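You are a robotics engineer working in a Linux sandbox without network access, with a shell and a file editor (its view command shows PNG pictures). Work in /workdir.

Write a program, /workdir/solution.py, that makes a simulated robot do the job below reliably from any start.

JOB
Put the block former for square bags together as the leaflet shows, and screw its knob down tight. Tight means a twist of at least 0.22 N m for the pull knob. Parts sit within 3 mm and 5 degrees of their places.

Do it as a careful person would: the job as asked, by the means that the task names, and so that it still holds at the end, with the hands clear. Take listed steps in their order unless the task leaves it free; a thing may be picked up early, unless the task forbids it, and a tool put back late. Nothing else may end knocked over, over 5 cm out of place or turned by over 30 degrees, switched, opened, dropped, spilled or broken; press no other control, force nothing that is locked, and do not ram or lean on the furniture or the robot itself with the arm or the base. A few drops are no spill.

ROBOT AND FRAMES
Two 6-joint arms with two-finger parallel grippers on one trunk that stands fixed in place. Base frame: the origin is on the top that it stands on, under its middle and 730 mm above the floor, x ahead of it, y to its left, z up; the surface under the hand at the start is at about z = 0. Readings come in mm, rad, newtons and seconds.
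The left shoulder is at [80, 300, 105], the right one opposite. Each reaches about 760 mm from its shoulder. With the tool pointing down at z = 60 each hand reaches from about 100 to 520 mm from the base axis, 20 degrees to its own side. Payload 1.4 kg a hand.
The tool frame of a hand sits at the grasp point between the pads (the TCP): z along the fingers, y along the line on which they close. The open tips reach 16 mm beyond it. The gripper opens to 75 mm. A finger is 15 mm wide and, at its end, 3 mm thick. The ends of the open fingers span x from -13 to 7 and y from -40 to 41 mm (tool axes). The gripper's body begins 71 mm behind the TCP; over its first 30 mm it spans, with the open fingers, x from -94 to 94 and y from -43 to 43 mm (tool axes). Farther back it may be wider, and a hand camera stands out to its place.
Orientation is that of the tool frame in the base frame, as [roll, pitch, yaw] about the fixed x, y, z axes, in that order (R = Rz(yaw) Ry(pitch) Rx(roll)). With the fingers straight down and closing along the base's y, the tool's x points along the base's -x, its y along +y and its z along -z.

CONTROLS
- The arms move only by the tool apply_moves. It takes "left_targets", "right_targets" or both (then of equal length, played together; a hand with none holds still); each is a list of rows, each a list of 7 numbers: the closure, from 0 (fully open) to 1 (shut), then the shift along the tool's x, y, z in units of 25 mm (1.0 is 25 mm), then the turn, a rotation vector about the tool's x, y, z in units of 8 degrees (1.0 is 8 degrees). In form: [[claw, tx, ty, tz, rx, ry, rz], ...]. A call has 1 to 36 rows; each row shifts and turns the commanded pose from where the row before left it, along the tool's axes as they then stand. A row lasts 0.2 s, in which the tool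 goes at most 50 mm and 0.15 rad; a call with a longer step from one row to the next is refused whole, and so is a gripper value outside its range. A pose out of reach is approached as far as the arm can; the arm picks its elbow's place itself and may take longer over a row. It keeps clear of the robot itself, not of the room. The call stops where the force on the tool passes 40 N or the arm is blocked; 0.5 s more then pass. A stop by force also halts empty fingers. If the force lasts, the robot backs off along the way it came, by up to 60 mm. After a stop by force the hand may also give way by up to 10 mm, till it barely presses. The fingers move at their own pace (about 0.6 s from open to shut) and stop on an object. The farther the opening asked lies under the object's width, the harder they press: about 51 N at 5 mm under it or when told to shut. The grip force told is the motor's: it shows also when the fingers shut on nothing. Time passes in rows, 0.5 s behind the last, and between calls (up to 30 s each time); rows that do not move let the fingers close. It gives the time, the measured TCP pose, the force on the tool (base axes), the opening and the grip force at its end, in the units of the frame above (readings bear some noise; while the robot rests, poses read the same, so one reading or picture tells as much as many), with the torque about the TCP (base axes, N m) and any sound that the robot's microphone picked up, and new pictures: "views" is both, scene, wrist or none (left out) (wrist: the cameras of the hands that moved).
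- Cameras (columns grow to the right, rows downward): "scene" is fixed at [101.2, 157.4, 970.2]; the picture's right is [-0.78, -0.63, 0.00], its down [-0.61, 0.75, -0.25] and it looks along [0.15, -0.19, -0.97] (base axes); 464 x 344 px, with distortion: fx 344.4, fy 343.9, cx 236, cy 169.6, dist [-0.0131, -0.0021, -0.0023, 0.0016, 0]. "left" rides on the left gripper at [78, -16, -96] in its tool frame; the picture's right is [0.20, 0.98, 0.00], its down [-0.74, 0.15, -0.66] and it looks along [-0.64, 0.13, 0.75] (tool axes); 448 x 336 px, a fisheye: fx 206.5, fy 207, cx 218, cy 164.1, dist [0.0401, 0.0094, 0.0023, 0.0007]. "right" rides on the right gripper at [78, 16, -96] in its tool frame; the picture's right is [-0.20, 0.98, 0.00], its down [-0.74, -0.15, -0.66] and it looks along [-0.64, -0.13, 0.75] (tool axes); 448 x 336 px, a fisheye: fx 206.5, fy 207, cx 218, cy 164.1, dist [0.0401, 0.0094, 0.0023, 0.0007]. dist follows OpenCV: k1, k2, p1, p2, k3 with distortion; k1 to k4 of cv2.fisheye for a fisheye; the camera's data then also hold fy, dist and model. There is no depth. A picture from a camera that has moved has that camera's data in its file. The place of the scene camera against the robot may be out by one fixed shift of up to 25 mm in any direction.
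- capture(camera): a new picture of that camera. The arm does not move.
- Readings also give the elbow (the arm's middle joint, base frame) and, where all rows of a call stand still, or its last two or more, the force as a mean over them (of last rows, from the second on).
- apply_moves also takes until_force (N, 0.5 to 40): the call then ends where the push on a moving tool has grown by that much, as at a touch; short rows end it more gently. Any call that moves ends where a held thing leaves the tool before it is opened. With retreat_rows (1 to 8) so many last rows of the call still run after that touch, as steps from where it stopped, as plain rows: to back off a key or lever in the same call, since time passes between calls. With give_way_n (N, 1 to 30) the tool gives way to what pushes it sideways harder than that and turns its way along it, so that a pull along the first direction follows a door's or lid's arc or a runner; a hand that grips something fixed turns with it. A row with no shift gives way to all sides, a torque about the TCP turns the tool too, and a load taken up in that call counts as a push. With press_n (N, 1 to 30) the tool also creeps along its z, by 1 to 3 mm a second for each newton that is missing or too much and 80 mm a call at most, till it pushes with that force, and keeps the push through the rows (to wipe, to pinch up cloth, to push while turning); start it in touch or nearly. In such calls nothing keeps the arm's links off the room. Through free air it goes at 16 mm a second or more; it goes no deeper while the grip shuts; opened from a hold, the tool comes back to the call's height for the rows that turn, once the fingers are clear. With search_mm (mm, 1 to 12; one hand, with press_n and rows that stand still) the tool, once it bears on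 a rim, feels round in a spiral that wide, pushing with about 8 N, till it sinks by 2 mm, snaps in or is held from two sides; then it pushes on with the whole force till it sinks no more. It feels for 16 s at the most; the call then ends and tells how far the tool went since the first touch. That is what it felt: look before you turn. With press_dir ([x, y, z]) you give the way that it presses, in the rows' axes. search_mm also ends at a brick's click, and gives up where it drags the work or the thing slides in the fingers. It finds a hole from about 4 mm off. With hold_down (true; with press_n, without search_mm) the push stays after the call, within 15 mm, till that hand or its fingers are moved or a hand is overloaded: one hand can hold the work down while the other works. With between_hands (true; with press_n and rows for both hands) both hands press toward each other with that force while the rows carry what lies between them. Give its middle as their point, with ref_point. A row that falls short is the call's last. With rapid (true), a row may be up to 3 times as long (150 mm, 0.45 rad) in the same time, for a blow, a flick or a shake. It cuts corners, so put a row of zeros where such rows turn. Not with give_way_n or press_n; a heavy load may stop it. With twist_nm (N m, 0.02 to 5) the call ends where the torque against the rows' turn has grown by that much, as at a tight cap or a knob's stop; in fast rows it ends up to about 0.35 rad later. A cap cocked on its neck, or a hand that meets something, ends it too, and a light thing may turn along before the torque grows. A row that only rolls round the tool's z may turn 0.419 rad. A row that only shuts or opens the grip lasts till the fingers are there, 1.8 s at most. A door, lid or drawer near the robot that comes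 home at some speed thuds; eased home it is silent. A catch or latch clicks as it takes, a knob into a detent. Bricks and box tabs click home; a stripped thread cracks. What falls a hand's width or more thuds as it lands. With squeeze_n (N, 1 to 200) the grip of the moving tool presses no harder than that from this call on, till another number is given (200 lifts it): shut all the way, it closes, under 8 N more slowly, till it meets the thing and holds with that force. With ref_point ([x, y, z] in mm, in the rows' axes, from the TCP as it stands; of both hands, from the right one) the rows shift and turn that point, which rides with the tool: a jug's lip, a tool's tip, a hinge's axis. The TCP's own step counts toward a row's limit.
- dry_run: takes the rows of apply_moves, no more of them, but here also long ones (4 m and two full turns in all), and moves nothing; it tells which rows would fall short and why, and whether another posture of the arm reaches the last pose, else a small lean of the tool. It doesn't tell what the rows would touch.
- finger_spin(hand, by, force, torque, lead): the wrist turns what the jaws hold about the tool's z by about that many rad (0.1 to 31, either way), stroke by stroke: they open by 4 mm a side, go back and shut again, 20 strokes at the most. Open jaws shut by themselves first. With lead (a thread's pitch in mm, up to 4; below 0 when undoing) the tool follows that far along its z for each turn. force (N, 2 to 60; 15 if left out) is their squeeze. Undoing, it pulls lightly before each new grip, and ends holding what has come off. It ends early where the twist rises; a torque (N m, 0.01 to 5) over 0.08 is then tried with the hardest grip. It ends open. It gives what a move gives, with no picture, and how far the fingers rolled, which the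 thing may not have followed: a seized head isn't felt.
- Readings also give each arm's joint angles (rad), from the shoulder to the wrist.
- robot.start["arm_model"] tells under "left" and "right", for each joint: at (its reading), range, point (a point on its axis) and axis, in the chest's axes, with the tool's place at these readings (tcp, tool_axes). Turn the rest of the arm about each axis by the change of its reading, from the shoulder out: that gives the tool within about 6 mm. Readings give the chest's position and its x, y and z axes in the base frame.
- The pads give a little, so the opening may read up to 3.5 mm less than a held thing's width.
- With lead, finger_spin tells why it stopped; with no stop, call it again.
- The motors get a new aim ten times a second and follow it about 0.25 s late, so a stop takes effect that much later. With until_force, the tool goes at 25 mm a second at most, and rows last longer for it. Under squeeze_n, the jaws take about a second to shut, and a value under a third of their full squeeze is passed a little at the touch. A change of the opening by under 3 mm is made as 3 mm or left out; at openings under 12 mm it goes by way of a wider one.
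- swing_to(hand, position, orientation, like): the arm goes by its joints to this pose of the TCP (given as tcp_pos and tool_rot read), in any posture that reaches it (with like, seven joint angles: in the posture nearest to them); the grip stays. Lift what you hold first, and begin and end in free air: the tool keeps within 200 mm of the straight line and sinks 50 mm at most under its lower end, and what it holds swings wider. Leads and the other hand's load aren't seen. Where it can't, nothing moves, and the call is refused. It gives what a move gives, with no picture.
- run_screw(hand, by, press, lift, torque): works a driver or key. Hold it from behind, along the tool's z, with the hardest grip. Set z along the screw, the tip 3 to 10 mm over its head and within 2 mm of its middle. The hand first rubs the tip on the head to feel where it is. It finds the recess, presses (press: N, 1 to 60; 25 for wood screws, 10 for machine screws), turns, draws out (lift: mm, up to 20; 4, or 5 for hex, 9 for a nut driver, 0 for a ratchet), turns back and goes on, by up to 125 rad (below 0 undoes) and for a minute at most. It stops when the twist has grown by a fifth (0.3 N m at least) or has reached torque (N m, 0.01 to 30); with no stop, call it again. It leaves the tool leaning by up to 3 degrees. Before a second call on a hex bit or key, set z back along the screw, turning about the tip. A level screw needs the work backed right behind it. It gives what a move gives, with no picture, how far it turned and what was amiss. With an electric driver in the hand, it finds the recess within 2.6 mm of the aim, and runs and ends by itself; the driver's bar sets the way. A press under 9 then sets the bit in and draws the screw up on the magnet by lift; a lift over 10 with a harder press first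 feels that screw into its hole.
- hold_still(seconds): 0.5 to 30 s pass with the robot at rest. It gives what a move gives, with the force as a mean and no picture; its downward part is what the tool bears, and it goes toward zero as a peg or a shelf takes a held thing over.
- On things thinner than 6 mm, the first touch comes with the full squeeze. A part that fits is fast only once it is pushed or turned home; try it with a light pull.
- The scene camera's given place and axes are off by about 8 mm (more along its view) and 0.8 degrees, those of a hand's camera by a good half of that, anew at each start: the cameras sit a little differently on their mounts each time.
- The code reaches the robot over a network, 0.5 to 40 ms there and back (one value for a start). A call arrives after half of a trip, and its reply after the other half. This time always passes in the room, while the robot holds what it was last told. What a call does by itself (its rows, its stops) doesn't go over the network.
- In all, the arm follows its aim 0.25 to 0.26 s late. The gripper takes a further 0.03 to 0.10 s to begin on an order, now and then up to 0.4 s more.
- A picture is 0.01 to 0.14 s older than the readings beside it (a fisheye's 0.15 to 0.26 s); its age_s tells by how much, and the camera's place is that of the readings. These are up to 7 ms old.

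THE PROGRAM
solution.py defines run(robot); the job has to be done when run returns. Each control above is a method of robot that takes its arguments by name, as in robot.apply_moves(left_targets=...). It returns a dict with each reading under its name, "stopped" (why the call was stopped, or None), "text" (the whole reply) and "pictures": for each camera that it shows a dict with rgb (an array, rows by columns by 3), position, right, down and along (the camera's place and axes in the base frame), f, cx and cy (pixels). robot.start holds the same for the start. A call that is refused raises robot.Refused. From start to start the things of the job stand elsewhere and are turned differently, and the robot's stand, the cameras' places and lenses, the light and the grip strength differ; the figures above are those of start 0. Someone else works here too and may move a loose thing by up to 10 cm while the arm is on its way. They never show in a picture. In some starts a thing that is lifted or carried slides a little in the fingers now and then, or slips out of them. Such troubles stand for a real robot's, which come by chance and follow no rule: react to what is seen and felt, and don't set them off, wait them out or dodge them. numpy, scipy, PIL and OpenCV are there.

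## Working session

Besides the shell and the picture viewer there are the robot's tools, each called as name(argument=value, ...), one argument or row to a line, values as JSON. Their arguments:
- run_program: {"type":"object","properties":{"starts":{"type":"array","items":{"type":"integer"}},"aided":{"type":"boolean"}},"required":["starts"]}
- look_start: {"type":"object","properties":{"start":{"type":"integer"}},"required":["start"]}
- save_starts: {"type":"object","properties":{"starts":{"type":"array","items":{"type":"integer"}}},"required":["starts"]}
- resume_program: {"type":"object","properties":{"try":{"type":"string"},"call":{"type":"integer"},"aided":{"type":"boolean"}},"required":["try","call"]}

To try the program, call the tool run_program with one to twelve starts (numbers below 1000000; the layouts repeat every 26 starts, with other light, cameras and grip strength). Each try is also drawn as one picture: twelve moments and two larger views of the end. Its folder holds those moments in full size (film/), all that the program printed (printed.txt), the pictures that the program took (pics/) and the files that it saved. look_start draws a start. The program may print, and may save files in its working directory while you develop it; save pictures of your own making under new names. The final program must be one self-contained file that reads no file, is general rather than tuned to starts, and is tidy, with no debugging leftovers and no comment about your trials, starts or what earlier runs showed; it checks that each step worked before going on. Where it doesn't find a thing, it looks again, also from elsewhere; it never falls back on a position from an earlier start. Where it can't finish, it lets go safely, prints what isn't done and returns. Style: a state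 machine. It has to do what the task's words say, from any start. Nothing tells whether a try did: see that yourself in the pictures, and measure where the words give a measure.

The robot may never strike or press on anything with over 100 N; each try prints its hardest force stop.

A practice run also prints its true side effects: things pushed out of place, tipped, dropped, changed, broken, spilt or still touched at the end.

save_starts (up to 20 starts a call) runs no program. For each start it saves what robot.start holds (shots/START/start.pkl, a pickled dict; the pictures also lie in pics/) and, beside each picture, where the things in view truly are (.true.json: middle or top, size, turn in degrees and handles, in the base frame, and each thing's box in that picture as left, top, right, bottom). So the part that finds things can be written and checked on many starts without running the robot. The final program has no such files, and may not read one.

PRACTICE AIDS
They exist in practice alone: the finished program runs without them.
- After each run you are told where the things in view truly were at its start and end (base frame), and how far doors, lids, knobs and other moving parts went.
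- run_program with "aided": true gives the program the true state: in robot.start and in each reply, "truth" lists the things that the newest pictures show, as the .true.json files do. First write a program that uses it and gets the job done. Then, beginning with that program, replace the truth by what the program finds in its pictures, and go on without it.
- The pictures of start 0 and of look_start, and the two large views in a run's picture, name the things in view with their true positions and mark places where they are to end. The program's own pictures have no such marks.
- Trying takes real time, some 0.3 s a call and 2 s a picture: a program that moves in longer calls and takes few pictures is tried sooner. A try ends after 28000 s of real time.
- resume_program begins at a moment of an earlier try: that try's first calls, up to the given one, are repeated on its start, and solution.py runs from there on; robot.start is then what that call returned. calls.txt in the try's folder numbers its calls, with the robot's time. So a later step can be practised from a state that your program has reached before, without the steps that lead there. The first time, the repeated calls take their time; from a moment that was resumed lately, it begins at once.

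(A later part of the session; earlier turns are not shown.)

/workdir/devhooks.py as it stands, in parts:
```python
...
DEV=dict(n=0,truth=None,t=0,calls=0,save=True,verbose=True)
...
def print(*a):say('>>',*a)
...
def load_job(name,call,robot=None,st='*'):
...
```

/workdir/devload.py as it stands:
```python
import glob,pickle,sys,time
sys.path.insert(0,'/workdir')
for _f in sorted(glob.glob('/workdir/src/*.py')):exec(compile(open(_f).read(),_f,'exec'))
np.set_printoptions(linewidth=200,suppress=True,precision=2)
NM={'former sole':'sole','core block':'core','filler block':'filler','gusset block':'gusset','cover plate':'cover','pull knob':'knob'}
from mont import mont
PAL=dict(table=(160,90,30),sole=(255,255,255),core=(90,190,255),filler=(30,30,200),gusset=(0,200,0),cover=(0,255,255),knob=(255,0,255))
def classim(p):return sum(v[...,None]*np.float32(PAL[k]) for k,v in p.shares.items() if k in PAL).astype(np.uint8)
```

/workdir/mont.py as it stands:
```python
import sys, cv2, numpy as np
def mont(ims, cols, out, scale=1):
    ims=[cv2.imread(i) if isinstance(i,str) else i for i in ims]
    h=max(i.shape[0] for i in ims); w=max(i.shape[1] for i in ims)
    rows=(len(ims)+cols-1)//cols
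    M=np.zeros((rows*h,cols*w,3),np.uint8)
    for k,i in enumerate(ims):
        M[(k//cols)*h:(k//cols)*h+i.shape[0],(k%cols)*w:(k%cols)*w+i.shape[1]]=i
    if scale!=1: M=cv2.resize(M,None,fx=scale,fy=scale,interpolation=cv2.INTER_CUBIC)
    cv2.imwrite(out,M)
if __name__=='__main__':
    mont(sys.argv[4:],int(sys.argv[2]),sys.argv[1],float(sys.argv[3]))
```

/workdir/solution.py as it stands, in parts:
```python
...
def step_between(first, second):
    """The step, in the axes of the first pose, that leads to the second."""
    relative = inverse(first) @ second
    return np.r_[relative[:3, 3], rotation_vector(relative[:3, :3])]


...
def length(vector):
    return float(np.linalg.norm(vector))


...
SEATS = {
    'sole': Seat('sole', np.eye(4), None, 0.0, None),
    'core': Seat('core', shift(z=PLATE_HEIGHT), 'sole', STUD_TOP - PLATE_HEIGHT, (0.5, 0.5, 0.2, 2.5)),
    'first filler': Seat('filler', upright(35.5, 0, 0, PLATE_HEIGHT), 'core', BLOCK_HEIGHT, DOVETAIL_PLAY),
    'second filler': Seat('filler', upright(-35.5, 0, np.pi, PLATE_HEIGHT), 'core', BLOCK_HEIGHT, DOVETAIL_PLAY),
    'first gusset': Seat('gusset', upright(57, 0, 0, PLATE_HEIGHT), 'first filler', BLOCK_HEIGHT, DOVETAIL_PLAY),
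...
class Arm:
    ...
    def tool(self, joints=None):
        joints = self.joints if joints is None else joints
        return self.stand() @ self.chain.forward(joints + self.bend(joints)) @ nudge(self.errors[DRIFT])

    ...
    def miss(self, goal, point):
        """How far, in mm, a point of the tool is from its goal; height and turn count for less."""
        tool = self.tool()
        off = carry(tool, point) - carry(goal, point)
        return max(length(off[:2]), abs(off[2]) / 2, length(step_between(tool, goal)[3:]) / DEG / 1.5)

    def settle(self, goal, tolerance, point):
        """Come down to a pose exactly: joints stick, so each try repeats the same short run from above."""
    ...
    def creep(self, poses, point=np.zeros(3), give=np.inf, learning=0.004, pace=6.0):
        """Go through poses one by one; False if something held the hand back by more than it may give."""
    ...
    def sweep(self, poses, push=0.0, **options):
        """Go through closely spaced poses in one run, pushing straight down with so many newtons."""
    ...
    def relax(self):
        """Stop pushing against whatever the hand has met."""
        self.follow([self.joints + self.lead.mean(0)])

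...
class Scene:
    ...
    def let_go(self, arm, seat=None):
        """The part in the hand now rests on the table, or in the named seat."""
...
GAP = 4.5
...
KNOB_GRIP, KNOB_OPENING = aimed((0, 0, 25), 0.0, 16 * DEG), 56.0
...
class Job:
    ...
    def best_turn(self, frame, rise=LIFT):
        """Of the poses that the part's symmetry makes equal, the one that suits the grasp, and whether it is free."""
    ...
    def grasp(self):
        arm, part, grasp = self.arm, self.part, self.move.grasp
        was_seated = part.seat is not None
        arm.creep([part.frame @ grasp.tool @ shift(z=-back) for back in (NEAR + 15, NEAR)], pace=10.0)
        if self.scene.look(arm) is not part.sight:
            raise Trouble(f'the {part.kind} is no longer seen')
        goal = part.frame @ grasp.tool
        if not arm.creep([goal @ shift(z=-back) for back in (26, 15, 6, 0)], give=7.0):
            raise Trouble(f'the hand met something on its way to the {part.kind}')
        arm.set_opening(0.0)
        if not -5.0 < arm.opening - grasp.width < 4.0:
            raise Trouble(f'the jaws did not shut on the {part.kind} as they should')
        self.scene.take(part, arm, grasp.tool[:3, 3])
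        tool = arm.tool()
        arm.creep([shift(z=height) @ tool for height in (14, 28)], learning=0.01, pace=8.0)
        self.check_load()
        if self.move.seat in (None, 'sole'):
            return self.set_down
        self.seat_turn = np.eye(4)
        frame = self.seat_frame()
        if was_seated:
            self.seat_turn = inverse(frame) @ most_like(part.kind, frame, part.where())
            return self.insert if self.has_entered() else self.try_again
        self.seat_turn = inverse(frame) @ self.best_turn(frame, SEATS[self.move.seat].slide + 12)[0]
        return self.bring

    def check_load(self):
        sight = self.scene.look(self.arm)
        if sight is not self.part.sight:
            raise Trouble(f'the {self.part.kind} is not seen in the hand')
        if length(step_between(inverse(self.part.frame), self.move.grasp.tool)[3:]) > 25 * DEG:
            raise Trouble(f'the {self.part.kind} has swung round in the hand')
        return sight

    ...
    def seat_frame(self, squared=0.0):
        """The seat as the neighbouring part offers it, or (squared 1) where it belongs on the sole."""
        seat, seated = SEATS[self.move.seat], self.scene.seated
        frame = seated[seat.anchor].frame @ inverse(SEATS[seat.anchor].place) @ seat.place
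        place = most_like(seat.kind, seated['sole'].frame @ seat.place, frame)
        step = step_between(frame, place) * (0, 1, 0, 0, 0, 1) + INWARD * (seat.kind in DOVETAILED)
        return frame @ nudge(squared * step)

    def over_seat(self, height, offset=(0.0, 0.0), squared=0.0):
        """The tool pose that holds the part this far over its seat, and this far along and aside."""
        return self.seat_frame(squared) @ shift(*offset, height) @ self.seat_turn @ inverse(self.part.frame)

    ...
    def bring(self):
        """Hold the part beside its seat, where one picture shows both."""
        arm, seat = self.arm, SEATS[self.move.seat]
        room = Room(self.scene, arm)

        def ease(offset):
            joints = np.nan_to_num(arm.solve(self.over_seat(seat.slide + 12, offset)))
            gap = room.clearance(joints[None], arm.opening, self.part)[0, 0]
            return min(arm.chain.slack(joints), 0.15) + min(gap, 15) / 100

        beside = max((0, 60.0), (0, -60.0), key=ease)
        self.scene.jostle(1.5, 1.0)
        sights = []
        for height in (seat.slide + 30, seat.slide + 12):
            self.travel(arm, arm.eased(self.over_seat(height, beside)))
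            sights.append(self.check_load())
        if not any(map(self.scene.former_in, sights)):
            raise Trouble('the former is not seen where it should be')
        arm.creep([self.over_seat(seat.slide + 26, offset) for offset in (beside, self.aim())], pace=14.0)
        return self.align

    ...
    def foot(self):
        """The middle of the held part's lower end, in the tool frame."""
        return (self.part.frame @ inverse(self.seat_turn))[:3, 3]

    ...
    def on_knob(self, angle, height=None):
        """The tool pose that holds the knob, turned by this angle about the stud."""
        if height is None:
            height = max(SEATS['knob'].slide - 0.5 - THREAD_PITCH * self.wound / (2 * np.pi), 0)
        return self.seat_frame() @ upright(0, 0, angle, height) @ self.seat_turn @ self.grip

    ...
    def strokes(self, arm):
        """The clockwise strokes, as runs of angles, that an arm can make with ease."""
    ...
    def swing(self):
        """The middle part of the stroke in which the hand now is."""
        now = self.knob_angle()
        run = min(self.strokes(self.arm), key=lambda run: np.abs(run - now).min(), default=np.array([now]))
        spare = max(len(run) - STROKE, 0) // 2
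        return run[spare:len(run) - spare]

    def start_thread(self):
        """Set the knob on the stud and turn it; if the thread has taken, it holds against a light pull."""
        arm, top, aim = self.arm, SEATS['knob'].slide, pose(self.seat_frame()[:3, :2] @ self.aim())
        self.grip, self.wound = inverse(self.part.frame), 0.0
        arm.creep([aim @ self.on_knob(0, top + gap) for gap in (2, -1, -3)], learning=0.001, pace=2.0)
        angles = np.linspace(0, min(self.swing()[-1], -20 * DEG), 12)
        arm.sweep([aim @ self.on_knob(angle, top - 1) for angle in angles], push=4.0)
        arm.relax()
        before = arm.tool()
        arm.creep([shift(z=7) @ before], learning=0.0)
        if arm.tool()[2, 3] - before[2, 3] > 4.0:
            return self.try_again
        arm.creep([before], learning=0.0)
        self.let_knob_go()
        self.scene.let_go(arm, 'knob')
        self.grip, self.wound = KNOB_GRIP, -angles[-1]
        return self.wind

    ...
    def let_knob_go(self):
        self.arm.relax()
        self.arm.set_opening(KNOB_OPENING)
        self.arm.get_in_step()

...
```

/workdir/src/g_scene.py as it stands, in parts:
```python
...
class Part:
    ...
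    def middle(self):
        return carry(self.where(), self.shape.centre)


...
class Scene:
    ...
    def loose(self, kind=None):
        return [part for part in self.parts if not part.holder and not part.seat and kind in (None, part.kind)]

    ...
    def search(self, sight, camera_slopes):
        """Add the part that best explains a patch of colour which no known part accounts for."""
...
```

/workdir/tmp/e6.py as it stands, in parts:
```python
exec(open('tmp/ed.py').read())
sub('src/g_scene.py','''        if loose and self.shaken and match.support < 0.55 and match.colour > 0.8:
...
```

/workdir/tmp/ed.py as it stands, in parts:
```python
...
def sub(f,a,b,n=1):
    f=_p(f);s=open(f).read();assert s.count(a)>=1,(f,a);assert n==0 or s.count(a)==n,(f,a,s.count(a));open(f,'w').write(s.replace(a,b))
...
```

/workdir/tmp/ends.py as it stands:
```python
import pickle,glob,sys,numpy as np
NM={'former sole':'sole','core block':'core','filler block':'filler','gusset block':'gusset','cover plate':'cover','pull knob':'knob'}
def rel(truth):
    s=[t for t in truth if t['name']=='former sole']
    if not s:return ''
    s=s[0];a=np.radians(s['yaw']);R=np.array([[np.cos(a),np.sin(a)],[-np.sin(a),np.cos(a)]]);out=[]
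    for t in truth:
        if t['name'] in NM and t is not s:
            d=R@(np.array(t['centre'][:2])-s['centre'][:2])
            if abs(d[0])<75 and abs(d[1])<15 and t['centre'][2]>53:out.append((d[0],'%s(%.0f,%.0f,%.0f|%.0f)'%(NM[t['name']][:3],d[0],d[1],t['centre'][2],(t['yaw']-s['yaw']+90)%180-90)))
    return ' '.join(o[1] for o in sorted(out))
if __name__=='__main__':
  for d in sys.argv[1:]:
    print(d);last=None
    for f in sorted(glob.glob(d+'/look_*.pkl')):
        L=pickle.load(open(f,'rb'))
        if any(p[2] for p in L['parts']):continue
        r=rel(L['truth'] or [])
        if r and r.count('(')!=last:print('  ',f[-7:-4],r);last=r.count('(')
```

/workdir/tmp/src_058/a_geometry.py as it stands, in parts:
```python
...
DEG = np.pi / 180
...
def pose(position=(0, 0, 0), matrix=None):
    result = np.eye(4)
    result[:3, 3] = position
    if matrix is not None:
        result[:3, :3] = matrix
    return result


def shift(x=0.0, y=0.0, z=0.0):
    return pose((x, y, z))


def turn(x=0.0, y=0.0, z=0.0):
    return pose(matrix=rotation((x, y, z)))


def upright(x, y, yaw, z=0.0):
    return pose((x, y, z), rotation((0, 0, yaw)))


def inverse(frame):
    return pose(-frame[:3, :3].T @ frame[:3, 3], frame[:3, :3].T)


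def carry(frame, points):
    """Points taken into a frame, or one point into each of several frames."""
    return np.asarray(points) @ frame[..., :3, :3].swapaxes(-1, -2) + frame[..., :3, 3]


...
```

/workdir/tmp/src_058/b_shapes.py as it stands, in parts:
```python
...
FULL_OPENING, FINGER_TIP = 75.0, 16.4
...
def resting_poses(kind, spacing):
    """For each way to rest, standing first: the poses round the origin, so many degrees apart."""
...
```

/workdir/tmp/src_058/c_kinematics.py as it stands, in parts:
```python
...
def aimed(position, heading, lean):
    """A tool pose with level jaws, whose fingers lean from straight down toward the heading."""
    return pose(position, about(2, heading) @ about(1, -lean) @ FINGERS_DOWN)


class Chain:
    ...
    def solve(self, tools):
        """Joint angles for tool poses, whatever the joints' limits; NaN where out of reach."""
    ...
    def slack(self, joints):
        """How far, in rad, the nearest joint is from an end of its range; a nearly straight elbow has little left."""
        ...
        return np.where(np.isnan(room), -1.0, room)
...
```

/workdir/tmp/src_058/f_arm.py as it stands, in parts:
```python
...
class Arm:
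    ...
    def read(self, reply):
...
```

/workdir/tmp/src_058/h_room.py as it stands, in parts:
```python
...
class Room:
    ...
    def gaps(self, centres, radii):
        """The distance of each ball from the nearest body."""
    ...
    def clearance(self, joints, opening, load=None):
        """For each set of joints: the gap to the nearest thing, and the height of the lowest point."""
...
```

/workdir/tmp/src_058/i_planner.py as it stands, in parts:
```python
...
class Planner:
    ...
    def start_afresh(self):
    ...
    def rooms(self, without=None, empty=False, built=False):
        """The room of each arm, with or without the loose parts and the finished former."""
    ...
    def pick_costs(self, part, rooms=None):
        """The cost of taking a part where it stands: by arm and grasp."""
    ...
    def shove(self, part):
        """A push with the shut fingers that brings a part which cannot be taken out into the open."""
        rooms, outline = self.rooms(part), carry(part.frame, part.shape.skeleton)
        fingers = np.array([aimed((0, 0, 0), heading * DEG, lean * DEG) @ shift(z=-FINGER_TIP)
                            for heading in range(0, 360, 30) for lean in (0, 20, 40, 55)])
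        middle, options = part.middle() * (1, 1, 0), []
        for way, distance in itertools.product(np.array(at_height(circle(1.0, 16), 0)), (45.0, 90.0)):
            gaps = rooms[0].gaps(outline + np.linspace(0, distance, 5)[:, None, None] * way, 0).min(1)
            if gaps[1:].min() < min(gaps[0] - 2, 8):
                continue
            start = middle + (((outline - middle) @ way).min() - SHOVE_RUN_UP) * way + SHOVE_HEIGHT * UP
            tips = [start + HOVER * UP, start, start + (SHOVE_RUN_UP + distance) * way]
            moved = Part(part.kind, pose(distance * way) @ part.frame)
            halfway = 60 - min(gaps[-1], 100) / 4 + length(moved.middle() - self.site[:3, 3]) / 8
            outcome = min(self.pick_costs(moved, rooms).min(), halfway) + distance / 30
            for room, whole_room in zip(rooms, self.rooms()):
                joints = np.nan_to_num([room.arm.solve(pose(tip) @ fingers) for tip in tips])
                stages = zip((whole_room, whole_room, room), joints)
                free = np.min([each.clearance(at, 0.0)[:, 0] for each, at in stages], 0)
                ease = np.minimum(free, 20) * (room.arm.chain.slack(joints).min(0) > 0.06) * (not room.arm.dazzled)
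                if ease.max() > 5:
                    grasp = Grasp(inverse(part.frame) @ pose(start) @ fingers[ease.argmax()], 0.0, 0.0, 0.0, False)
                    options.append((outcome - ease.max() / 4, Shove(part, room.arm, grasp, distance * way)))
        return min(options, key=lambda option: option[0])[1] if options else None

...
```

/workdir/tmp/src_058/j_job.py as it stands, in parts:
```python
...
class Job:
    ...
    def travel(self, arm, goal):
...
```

View /workdir/tmp/m.png

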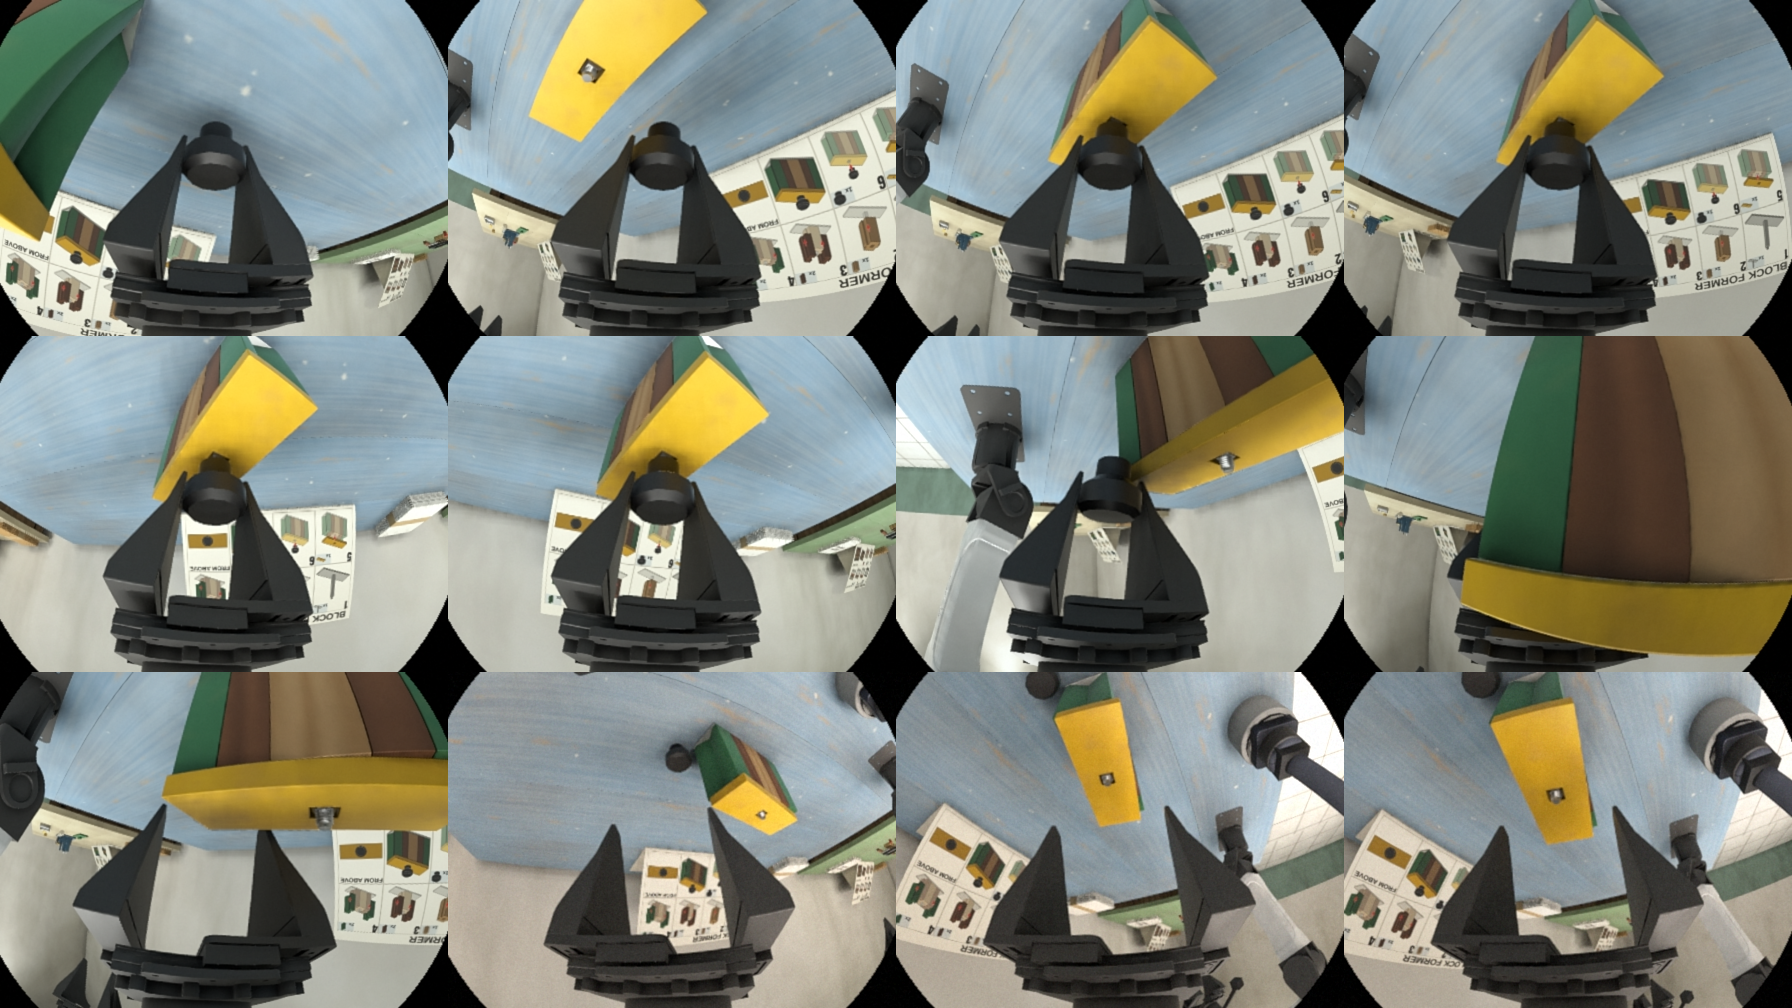

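```bash
cd /workdir && python3 - <<'E'
import json,numpy as np
for n in (467,469,471,485,495,506,517,528,537,545,552):
    j=json.load(open(f'runs/060_start309/pics/{n}_left.json'));p=np.array(j['position']);a=np.array(j['along']);r=np.array(j['right']);d=np.array(j['down'])
    M=np.array([[0.20,0.98,0],[-0.74,0.15,-0.66],[-0.64,0.13,0.75]]);R=np.array([r,d,a]).T@M
    tcp=p-R@(78,-16,-96);print(n,tcp.round(1),'heading %.0f'%np.degrees(np.arctan2(R[1,1],R[0,1])),'lean %.0f'%np.degrees(np.arccos(-R[2,2])))
E
python3 - <<'E'
import glob,re,numpy as np
rows=[]
for f in sorted(glob.glob('/workdir/runs/*/log.txt')):
    st=None
    for l in open(f):
        if 'STATE' in l:st=l.split()[-1]
        m=re.search(r'kno\*.*est \[(.*?)\].*true \[(.*?)\]',l)
        if m and st=='align':rows.append((f.split('/')[3],np.array(m[1].split(),float)-np.array(m[2].split(),float)))
print(len(rows));a=np.array([r[1] for r in rows]);print(a.mean(0).round(1),a.std(0).round(1),np.abs(a).max(0));print(sorted({r[0][:3] for r in rows}))
E
python3 - <<'E'
import glob,re,collections,numpy as np
c=collections.Counter();low=[]
for f in sorted(glob.glob('/workdir/runs/05[0-8]*/log.txt')):
    st=None;n=0;kn=False
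    for l in open(f):
        if 'STATE' in l:
            if st=='align' and kn:c[n]+=1
            st=l.split()[-1];n=0;kn=False
        if st=='align' and ' look ' in l:n+=1;kn='kno*' in l
print(sorted(c.items()))
E
```

```text
467 [283.3 124.4  52. ] heading 108 lean 13
469 [313.4 -15.3 184.5] heading 35 lean 14
471 [312.2 -12.2 157.7] heading 35 lean 14
485 [253.6 -11.7 151.9] heading 35 lean 14
495 [253.8 -11.4 153.7] heading 46 lean 15
506 [255.6 -11.2 155.4] heading 59 lean 16
517 [256.3 -12.  156.7] heading 72 lean 17
528 [256.1 -12.3 156.6] heading 87 lean 19
537 [255.7 -13.1 160.5] heading 103 lean 20
545 [ 175.4 -130.4  129.6] heading 12 lean 33
552 [ 239.9 -177.7   69.8] heading 42 lean 32
263
[0.3 0.2 0.2] [0.7 0.6 0.5] [2.3 1.8 2. ]
['024', '025', '028', '031', '032', '033', '035', '036', '041', '045', '046', '047', '049', '050']
[(1, 22), (2, 20), (3, 3), (4, 2)]
```

```bash
cd /workdir && ls runs/058_start280 | grep "job_51[0-9]" ; cat > tmp/t_knob.py <<'E'
exec(open('/workdir/devload.py').read());exec(open('/workdir/devhooks.py').read())
say=lambda *a:None
P=builtins.print
def scene_with(x,y,yaw):
    job,st=load_job('058_start280',514,st='plan');sc=job.scene
    old=sc.seated['sole'].frame;mv=upright(x,y,yaw*DEG)@inverse(old)
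    for p in sc.seated.values():p.frame=mv@p.frame
    job.planner.site=sc.seated['sole'].frame
    return job,sc,sc.loose('knob')[0]
if __name__=='__main__':
    job,sc,k=scene_with(212,1,106)
    for way in (2,3):
      for each in resting_poses('knob',45)[way]:
        k.frame=pose((100,-29,0))@each;t=time.time();job.planner.start_afresh()
        pk=job.planner.pick_costs(k);sh=job.planner.shove(k)
        P(way,k.frame[:3,2].round(1),'pick',pk.min(1).round(1),'shove',sh and (sh.arm.side,sh.travel.round()),'%.0fs'%(time.time()-t))
E
OMP_NUM_THREADS=1 python3 tmp/t_knob.py; python3 mont.py tmp/m.png 3 1.3 runs/060_start306/pics/{592_left,594_left,601_right,604_right,606_right,612_left}.png
```

```text
job_510_091_release.pkl
job_514_092_plan.pkl
job_514_093_approach.pkl
job_517_094_grasp.pkl
2 [1.  0.3 0. ] pick [inf inf] shove ('right', array([ 0., 45.,  0.])) 1s
2 [0.5 0.9 0. ] pick [inf inf] shove ('right', array([17., 42.,  0.])) 0s
2 [-0.3  1.   0. ] pick [ inf 13.7] shove ('right', array([17., 42.,  0.])) 0s
2 [-0.9  0.5  0. ] pick [inf inf] shove None 0s
2 [-1.  -0.3  0. ] pick [inf inf] shove ('right', array([ 0., 45.,  0.])) 1s
2 [-0.5 -0.9  0. ] pick [inf inf] shove ('right', array([17., 42.,  0.])) 0s
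2 [ 0.3 -1.   0. ] pick [11.   7.6] shove ('right', array([17., 42.,  0.])) 0s
2 [ 0.9 -0.5  0. ] pick [inf inf] shove ('right', array([17., 42.,  0.])) 1s
3 [0.9 0.2 0.4] pick [inf inf] shove ('right', array([ 0., 45.,  0.])) 1s
3 [0.5 0.8 0.4] pick [inf inf] shove None 0s
3 [-0.2  0.9  0.4] pick [inf inf] shove ('right', array([ 0., 45.,  0.])) 1s
3 [-0.8  0.5  0.4] pick [inf inf] shove None 1s
3 [-0.9 -0.2  0.4] pick [inf inf] shove ('right', array([17., 42.,  0.])) 1s
3 [-0.5 -0.8  0.4] pick [inf inf] shove ('right', array([17., 42.,  0.])) 0s
3 [ 0.2 -0.9  0.4] pick [11.1  5.8] shove ('right', array([ 0., 45.,  0.])) 1s
3 [ 0.8 -0.5  0.4] pick [inf inf] shove ('right', array([17., 42.,  0.])) 1s
```

View /workdir/tmp/m.png

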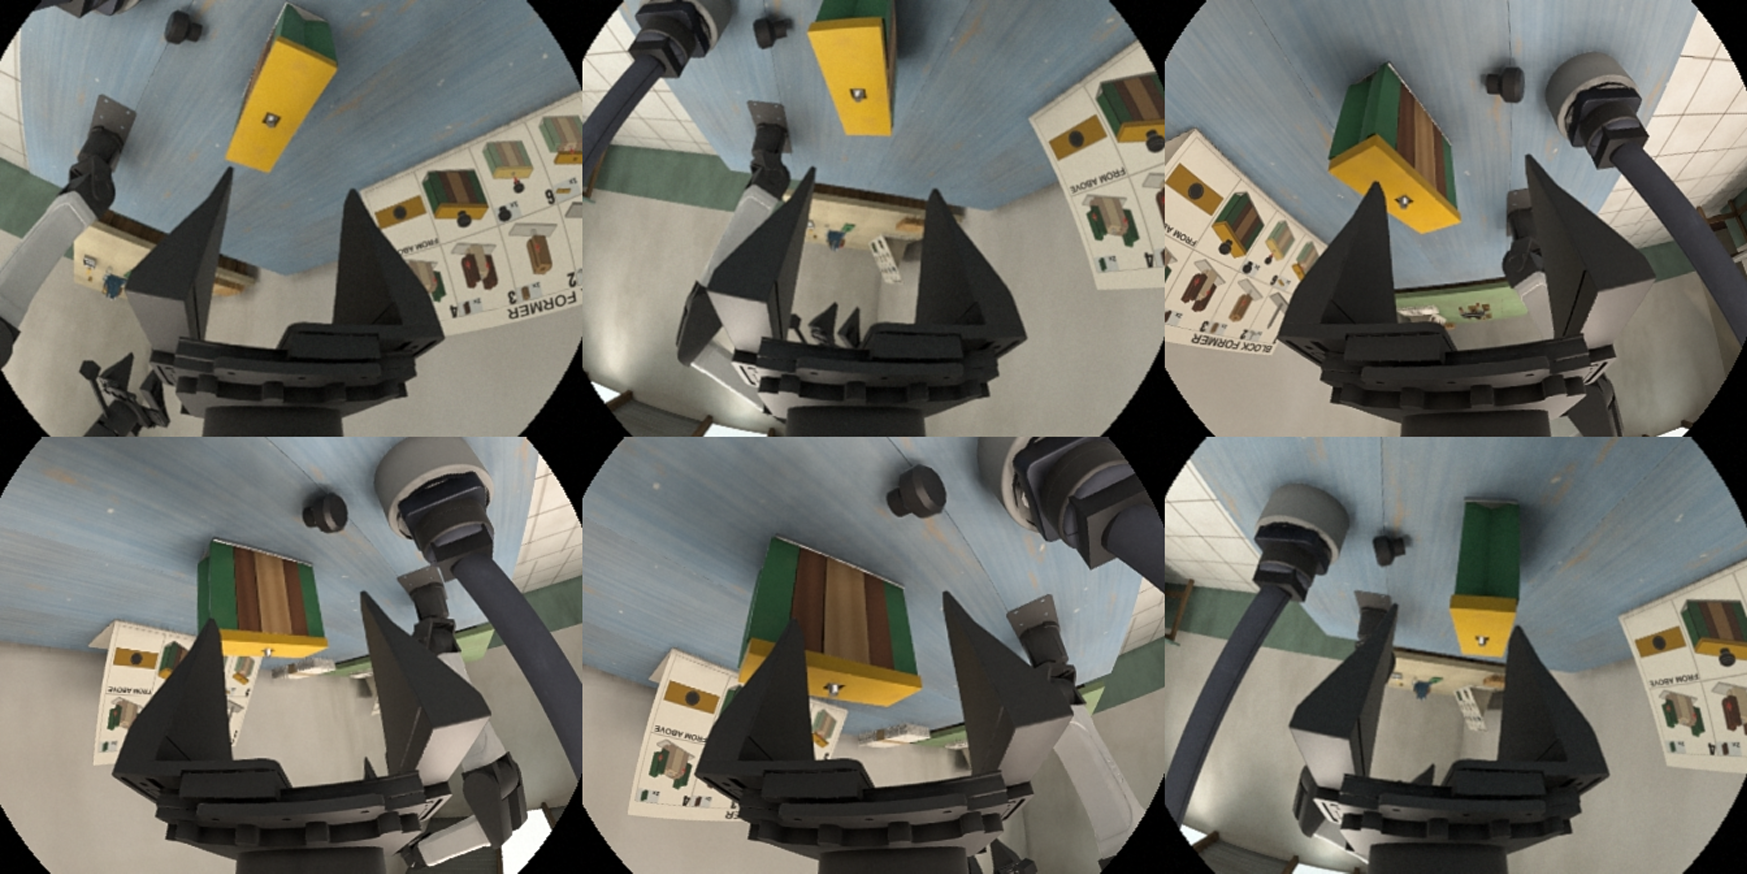

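```bash
cd /workdir && cat > tmp/t_knob2.py <<'E'
exec(open('/workdir/tmp/t_knob.py').read().split("if __name__")[0])
rng=np.random.default_rng(1);n=np.zeros(3,int);bad=[];t0=time.time()
for site in ((212,1,106),(160,76,75),(173,25,86),(214,-60,102),(283,48,115)):
    job,sc,k=scene_with(*site);room=job.planner.rooms(k)[0];done=0
    while done<24:
        xy=np.r_[site[:2],0]+np.r_[rng.uniform(-130,60),rng.uniform(-110,110),0]
        ps=resting_poses('knob',15)[rng.choice((1,2,3,3))];k.frame=pose(xy)@ps[rng.integers(len(ps))]
        if room.gaps(carry(k.frame,k.shape.skeleton),0).min()<0:continue
        done+=1;job.planner.start_afresh()
        if np.isfinite(job.planner.pick_costs(k).min()):n[0]+=1
        elif job.planner.shove(k):n[1]+=1
        else:n[2]+=1;bad.append((site[0],*xy[:2].round().astype(int).tolist()))
P('pick, shove, none',n,bad,'%.0fs'%(time.time()-t0))
E
OMP_NUM_THREADS=1 python3 tmp/t_knob2.py
cp src/i_planner.py tmp/i_keep.py
sed -i 's/for heading in range(0, 360, 30) for lean in (0, 20, 40, 55)\])/for heading in range(0, 360, 10) for lean in (0, 20, 40, 55)])/; s/at_height(circle(1.0, 16), 0)), (45.0, 90.0)/at_height(circle(1.0, 24), 0)), (25.0, 45.0, 90.0)/' src/i_planner.py; diff tmp/i_keep.py src/i_planner.py | wc -l; OMP_NUM_THREADS=1 python3 tmp/t_knob2.py
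```

```text
pick, shove, none [63 10 47] [(212, 87, 57), (212, 135, -2), (212, 90, 7), (212, 94, 32), (212, 123, 32), (212, 87, 39), (212, 129, 60), (212, 83, -51), (212, 102, 30), (160, 95, 86), (160, 90, 35), (160, 126, 139), (160, 213, 54), (160, 66, 52), (160, 89, 53), (160, 124, 180), (160, 99, 133), (160, 104, 140), (160, 85, 138), (160, 44, 178), (160, 59, 78), (160, 85, -13), (160, 103, -30), (173, 84, 6), (173, 226, 81), (173, 219, 52), (173, 186, -71), (173, 96, 36), (173, 55, -74), (173, 95, 42), (173, 94, -23), (173, 80, -31), (173, 84, 86), (173, 76, 22), (173, 74, 12), (173, 82, -7), (214, 122, -65), (214, 272, -81), (214, 160, -93), (214, 116, -35), (214, 134, -84), (214, 189, 34), (214, 136, -32), (283, 322, 99), (283, 221, 57), (283, 339, 99), (283, 223, 62)] 31s
8
pick, shove, none [63 29 28] [(212, 135, -2), (212, 90, 7), (212, 123, 32), (212, 129, 60), (160, 90, 35), (160, 126, 139), (160, 213, 54), (160, 66, 52), (160, 89, 53), (160, 124, 180), (160, 85, -13), (173, 84, 6), (173, 226, 81), (173, 219, 52), (173, 186, -71), (173, 96, 36), (173, 55, -74), (173, 95, 42), (173, 94, -23), (173, 80, -31), (173, 76, 22), (173, 74, 12), (173, 82, -7), (214, 272, -81), (214, 160, -93), (214, 136, -32), (283, 322, 99), (283, 223, 62)] 87s
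```

```bash
cd /workdir && cp tmp/i_keep.py src/i_planner.py && cat > tmp/e7.py <<'E'
exec(open('tmp/ed.py').read())
sub('i_planner','''        fingers = np.array([aimed((0, 0, 0), heading * DEG, lean * DEG) @ shift(z=-FINGER_TIP)
                            for heading in range(0, 360, 30) for lean in (0, 20, 40, 55)])
''','''        fingers = np.array([aimed((0, 0, 0), heading * DEG, lean * DEG) @ turn(x=cant * DEG) @ shift(z=-FINGER_TIP)
                            for heading in range(0, 360, 15) for lean in (0, 20, 40, 55) for cant in (0, -20, 20)])
''')
sub('i_planner','''(45.0, 90.0)):''','''(25.0, 50.0, 90.0)):''')
sub('i_planner','''                joints = np.nan_to_num([room.arm.solve(pose(tip) @ fingers) for tip in tips])
                stages = zip((whole_room, whole_room, room), joints)
                free = np.min([each.clearance(at, 0.0)[:, 0] for each, at in stages], 0)
                ease = np.minimum(free, 20) * (room.arm.chain.slack(joints).min(0) > 0.06) * (not room.arm.dazzled)
''','''                joints = np.nan_to_num([room.arm.solve(pose(tip) @ fingers) for tip in tips])
                able = (room.arm.chain.slack(joints).min(0) > 0.06) & (not room.arm.dazzled)
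                ease = 20.0 * able
                for each, at in zip((whole_room, whole_room, room), joints[:, able]) if able.any() else ():
                    ease[able] = np.minimum(ease[able], each.clearance(at, 0.0)[:, 0])
''')
E
python3 tmp/e7.py; OMP_NUM_THREADS=1 python3 tmp/t_knob2.py
```

```text
pick, shove, none [63 42 15] [(212, 123, 32), (160, 90, 35), (160, 126, 139), (160, 213, 54), (160, 89, 53), (160, 124, 180), (173, 84, 6), (173, 219, 52), (173, 96, 36), (173, 95, 42), (173, 94, -23), (173, 80, -31), (173, 76, 22), (173, 74, 12), (173, 82, -7)] 59s
```

```bash
cd /workdir && cat > tmp/t_knob3.py <<'E'
exec(open('/workdir/tmp/t_knob.py').read().split("if __name__")[0])
rng=np.random.default_rng(1);res=collections.Counter();t0=time.time();loops=[]
for site in ((212,1,106),(160,76,75),(173,25,86),(214,-60,102),(283,48,115)):
    job,sc,k=scene_with(*site);room=job.planner.rooms(k)[0];done=0
    while done<24:
        xy=np.r_[site[:2],0]+np.r_[rng.uniform(-130,60),rng.uniform(-110,110),0]
        ps=resting_poses('knob',15)[rng.choice((1,2,3,3))];k.frame=pose(xy)@ps[rng.integers(len(ps))]
        if room.gaps(carry(k.frame,k.shape.skeleton),0).min()<0:continue
        done+=1;job.planner.start_afresh();tr=[xy[:2].round().astype(int).tolist()]
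        for n in range(7):
            if np.isfinite(job.planner.pick_costs(k).min()):res[n]+=1;break
            s=job.planner.shove(k)
            if not s:res['none%d'%n]+=1;break
            k.frame=pose(s.travel)@k.frame;tr.append(k.middle()[:2].round().astype(int).tolist())
        else:res['loop']+=1;loops.append((site,tr))
P(dict(res),'%.0fs'%(time.time()-t0))
for l in loops:P(l)
E
OMP_NUM_THREADS=1 python3 tmp/t_knob3.py
```

```text
{0: 63, 'none1': 7, 2: 5, 1: 16, 3: 4, 'none3': 1, 'none0': 15, 'loop': 2, 'none2': 6, 4: 1} 115s
((212, 1, 106), [[87, 39], [87, 14], [87, 39], [87, 14], [87, 39], [87, 14], [87, 39], [87, 14]])
((160, 76, 75), [[104, 140], [121, 158], [139, 176], [121, 158], [139, 176], [121, 158], [139, 176], [121, 158]])
```

```bash
cd /workdir && sed -i 's/(25.0, 50.0, 90.0)):/(45.0, 90.0)):/' src/i_planner.py && OMP_NUM_THREADS=1 python3 tmp/t_knob3.py; cat > tmp/e8.py <<'E'
exec(open('tmp/ed.py').read())
sub('j_job','''        self.seat_turn = inverse(frame) @ self.best_turn(frame, SEATS[self.move.seat].slide + 12)[0]
        return self.bring
''','''        self.seat_turn = inverse(frame) @ self.best_turn(frame, SEATS[self.move.seat].slide + 12)[0]
        if part.kind == 'knob':
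            self.allow_first_stroke()
        return self.bring
''')
sub('j_job','''        arm, seat = self.arm, SEATS[self.move.seat]
        arm.creep([self.over_seat(seat.slide + 14, self.aim())])
        for _ in range(6):
            arm.settle(self.over_seat(seat.slide + GAP, self.aim()), 0.5, self.foot())
            if self.check_load().former_missed:
                return self.try_again
            if arm.miss(self.over_seat(seat.slide + GAP, self.aim()), self.foot()) < 0.8:
                break
''','''        """Learn the joints' friction well over the rim, then line the part up close over it."""
        arm, seat = self.arm, SEATS[self.move.seat]
        arm.creep([self.over_seat(seat.slide + 18, self.aim())])
        arm.settle(self.over_seat(seat.slide + 11, self.aim()), 1.2, self.foot())
        for _ in range(6):
            before = self.seat_frame()
            arm.settle(self.over_seat(seat.slide + GAP, self.aim()), 0.5, self.foot())
            if self.check_load().former_missed:
                return self.try_again
            caught = seat.kind == 'knob' and length(step_between(before, self.seat_frame())[3:]) > 6 * DEG
            if caught or arm.miss(self.over_seat(seat.slide + GAP, self.aim()), self.foot()) < 0.8:
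                break
''')
sub('j_job','''    def start_thread(self):
''','''    def allow_first_stroke(self):
        """Bring the knob to the stud so turned that the wrist can go on turning it."""
        self.grip, self.wound = inverse(self.part.frame), 0.0
        run = min(self.strokes(self.arm), key=lambda run: np.abs(run).min(), default=np.zeros(1))
        self.seat_turn = turn(z=min(max(run[-1] + 54 * DEG, 0), run[0])) @ self.seat_turn

    def start_thread(self):
''')
E
python3 tmp/e8.py
cat > tmp/exp.py <<'E'
def start_thread(self):
    arm, top, aim = self.arm, SEATS['knob'].slide, pose(self.seat_frame()[:3, :2] @ self.aim())
    self.grip, self.wound = inverse(self.part.frame), 0.0
    off=lambda:carry(inverse(self.seat_frame()),carry(arm.tool(),self.foot())).round(1).tolist()
    say('>> X aligned',off())
    arm.creep([aim @ self.on_knob(0, top + gap) for gap in (2, -1, -3)], learning=0.001, pace=2.0)
    say('>> X down',off())
    angles = np.linspace(0, min(self.swing()[-1], -20 * DEG), 12)
    arm.sweep([aim @ self.on_knob(angle, top - 1) for angle in angles], push=4.0)
    arm.relax()
    say('>> X swept',round(angles[-1]/DEG),off())
    before = arm.tool();rises=[]
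    for z in (7,10,13):
        arm.creep([shift(z=z) @ before], learning=0.0);rises.append(round(float(arm.tool()[2, 3] - before[2, 3]),1))
        if rises[0]>4 and z==10:break
    say('>> X pull',rises,off())
    if rises[0] > 4.0 or rises[-1]>10:
        return self.try_again
    arm.creep([before], learning=0.0)
    self.let_knob_go()
    self.scene.let_go(arm, 'knob')
    self.grip, self.wound = KNOB_GRIP, -angles[-1]
    return self.wind
Job.start_thread=start_thread
_wind=Job.wind
def wind(self):
    DEV['winds']=DEV.get('winds',0)+1
    return _wind(self) if DEV['winds']<2 else None
Job.wind=wind
E
cp tmp/dev_stub.py solution.py
```

```text
{0: 63, 'none1': 11, 1: 15, 'none0': 24, 2: 6, 4: 1} 53s
```

```bash
cd /workdir && sed -i 's/(45.0, 90.0)):/(25.0, 50.0, 90.0)):/' src/i_planner.py && grep -n "25.0, 50.0" src/i_planner.py && OMP_NUM_THREADS=1 python3 -c "
exec(open('solution.py').read());print('loads')"
```

```text
267:        for way, distance in itertools.product(np.array(at_height(circle(1.0, 16), 0)), (25.0, 50.0, 90.0)):
```

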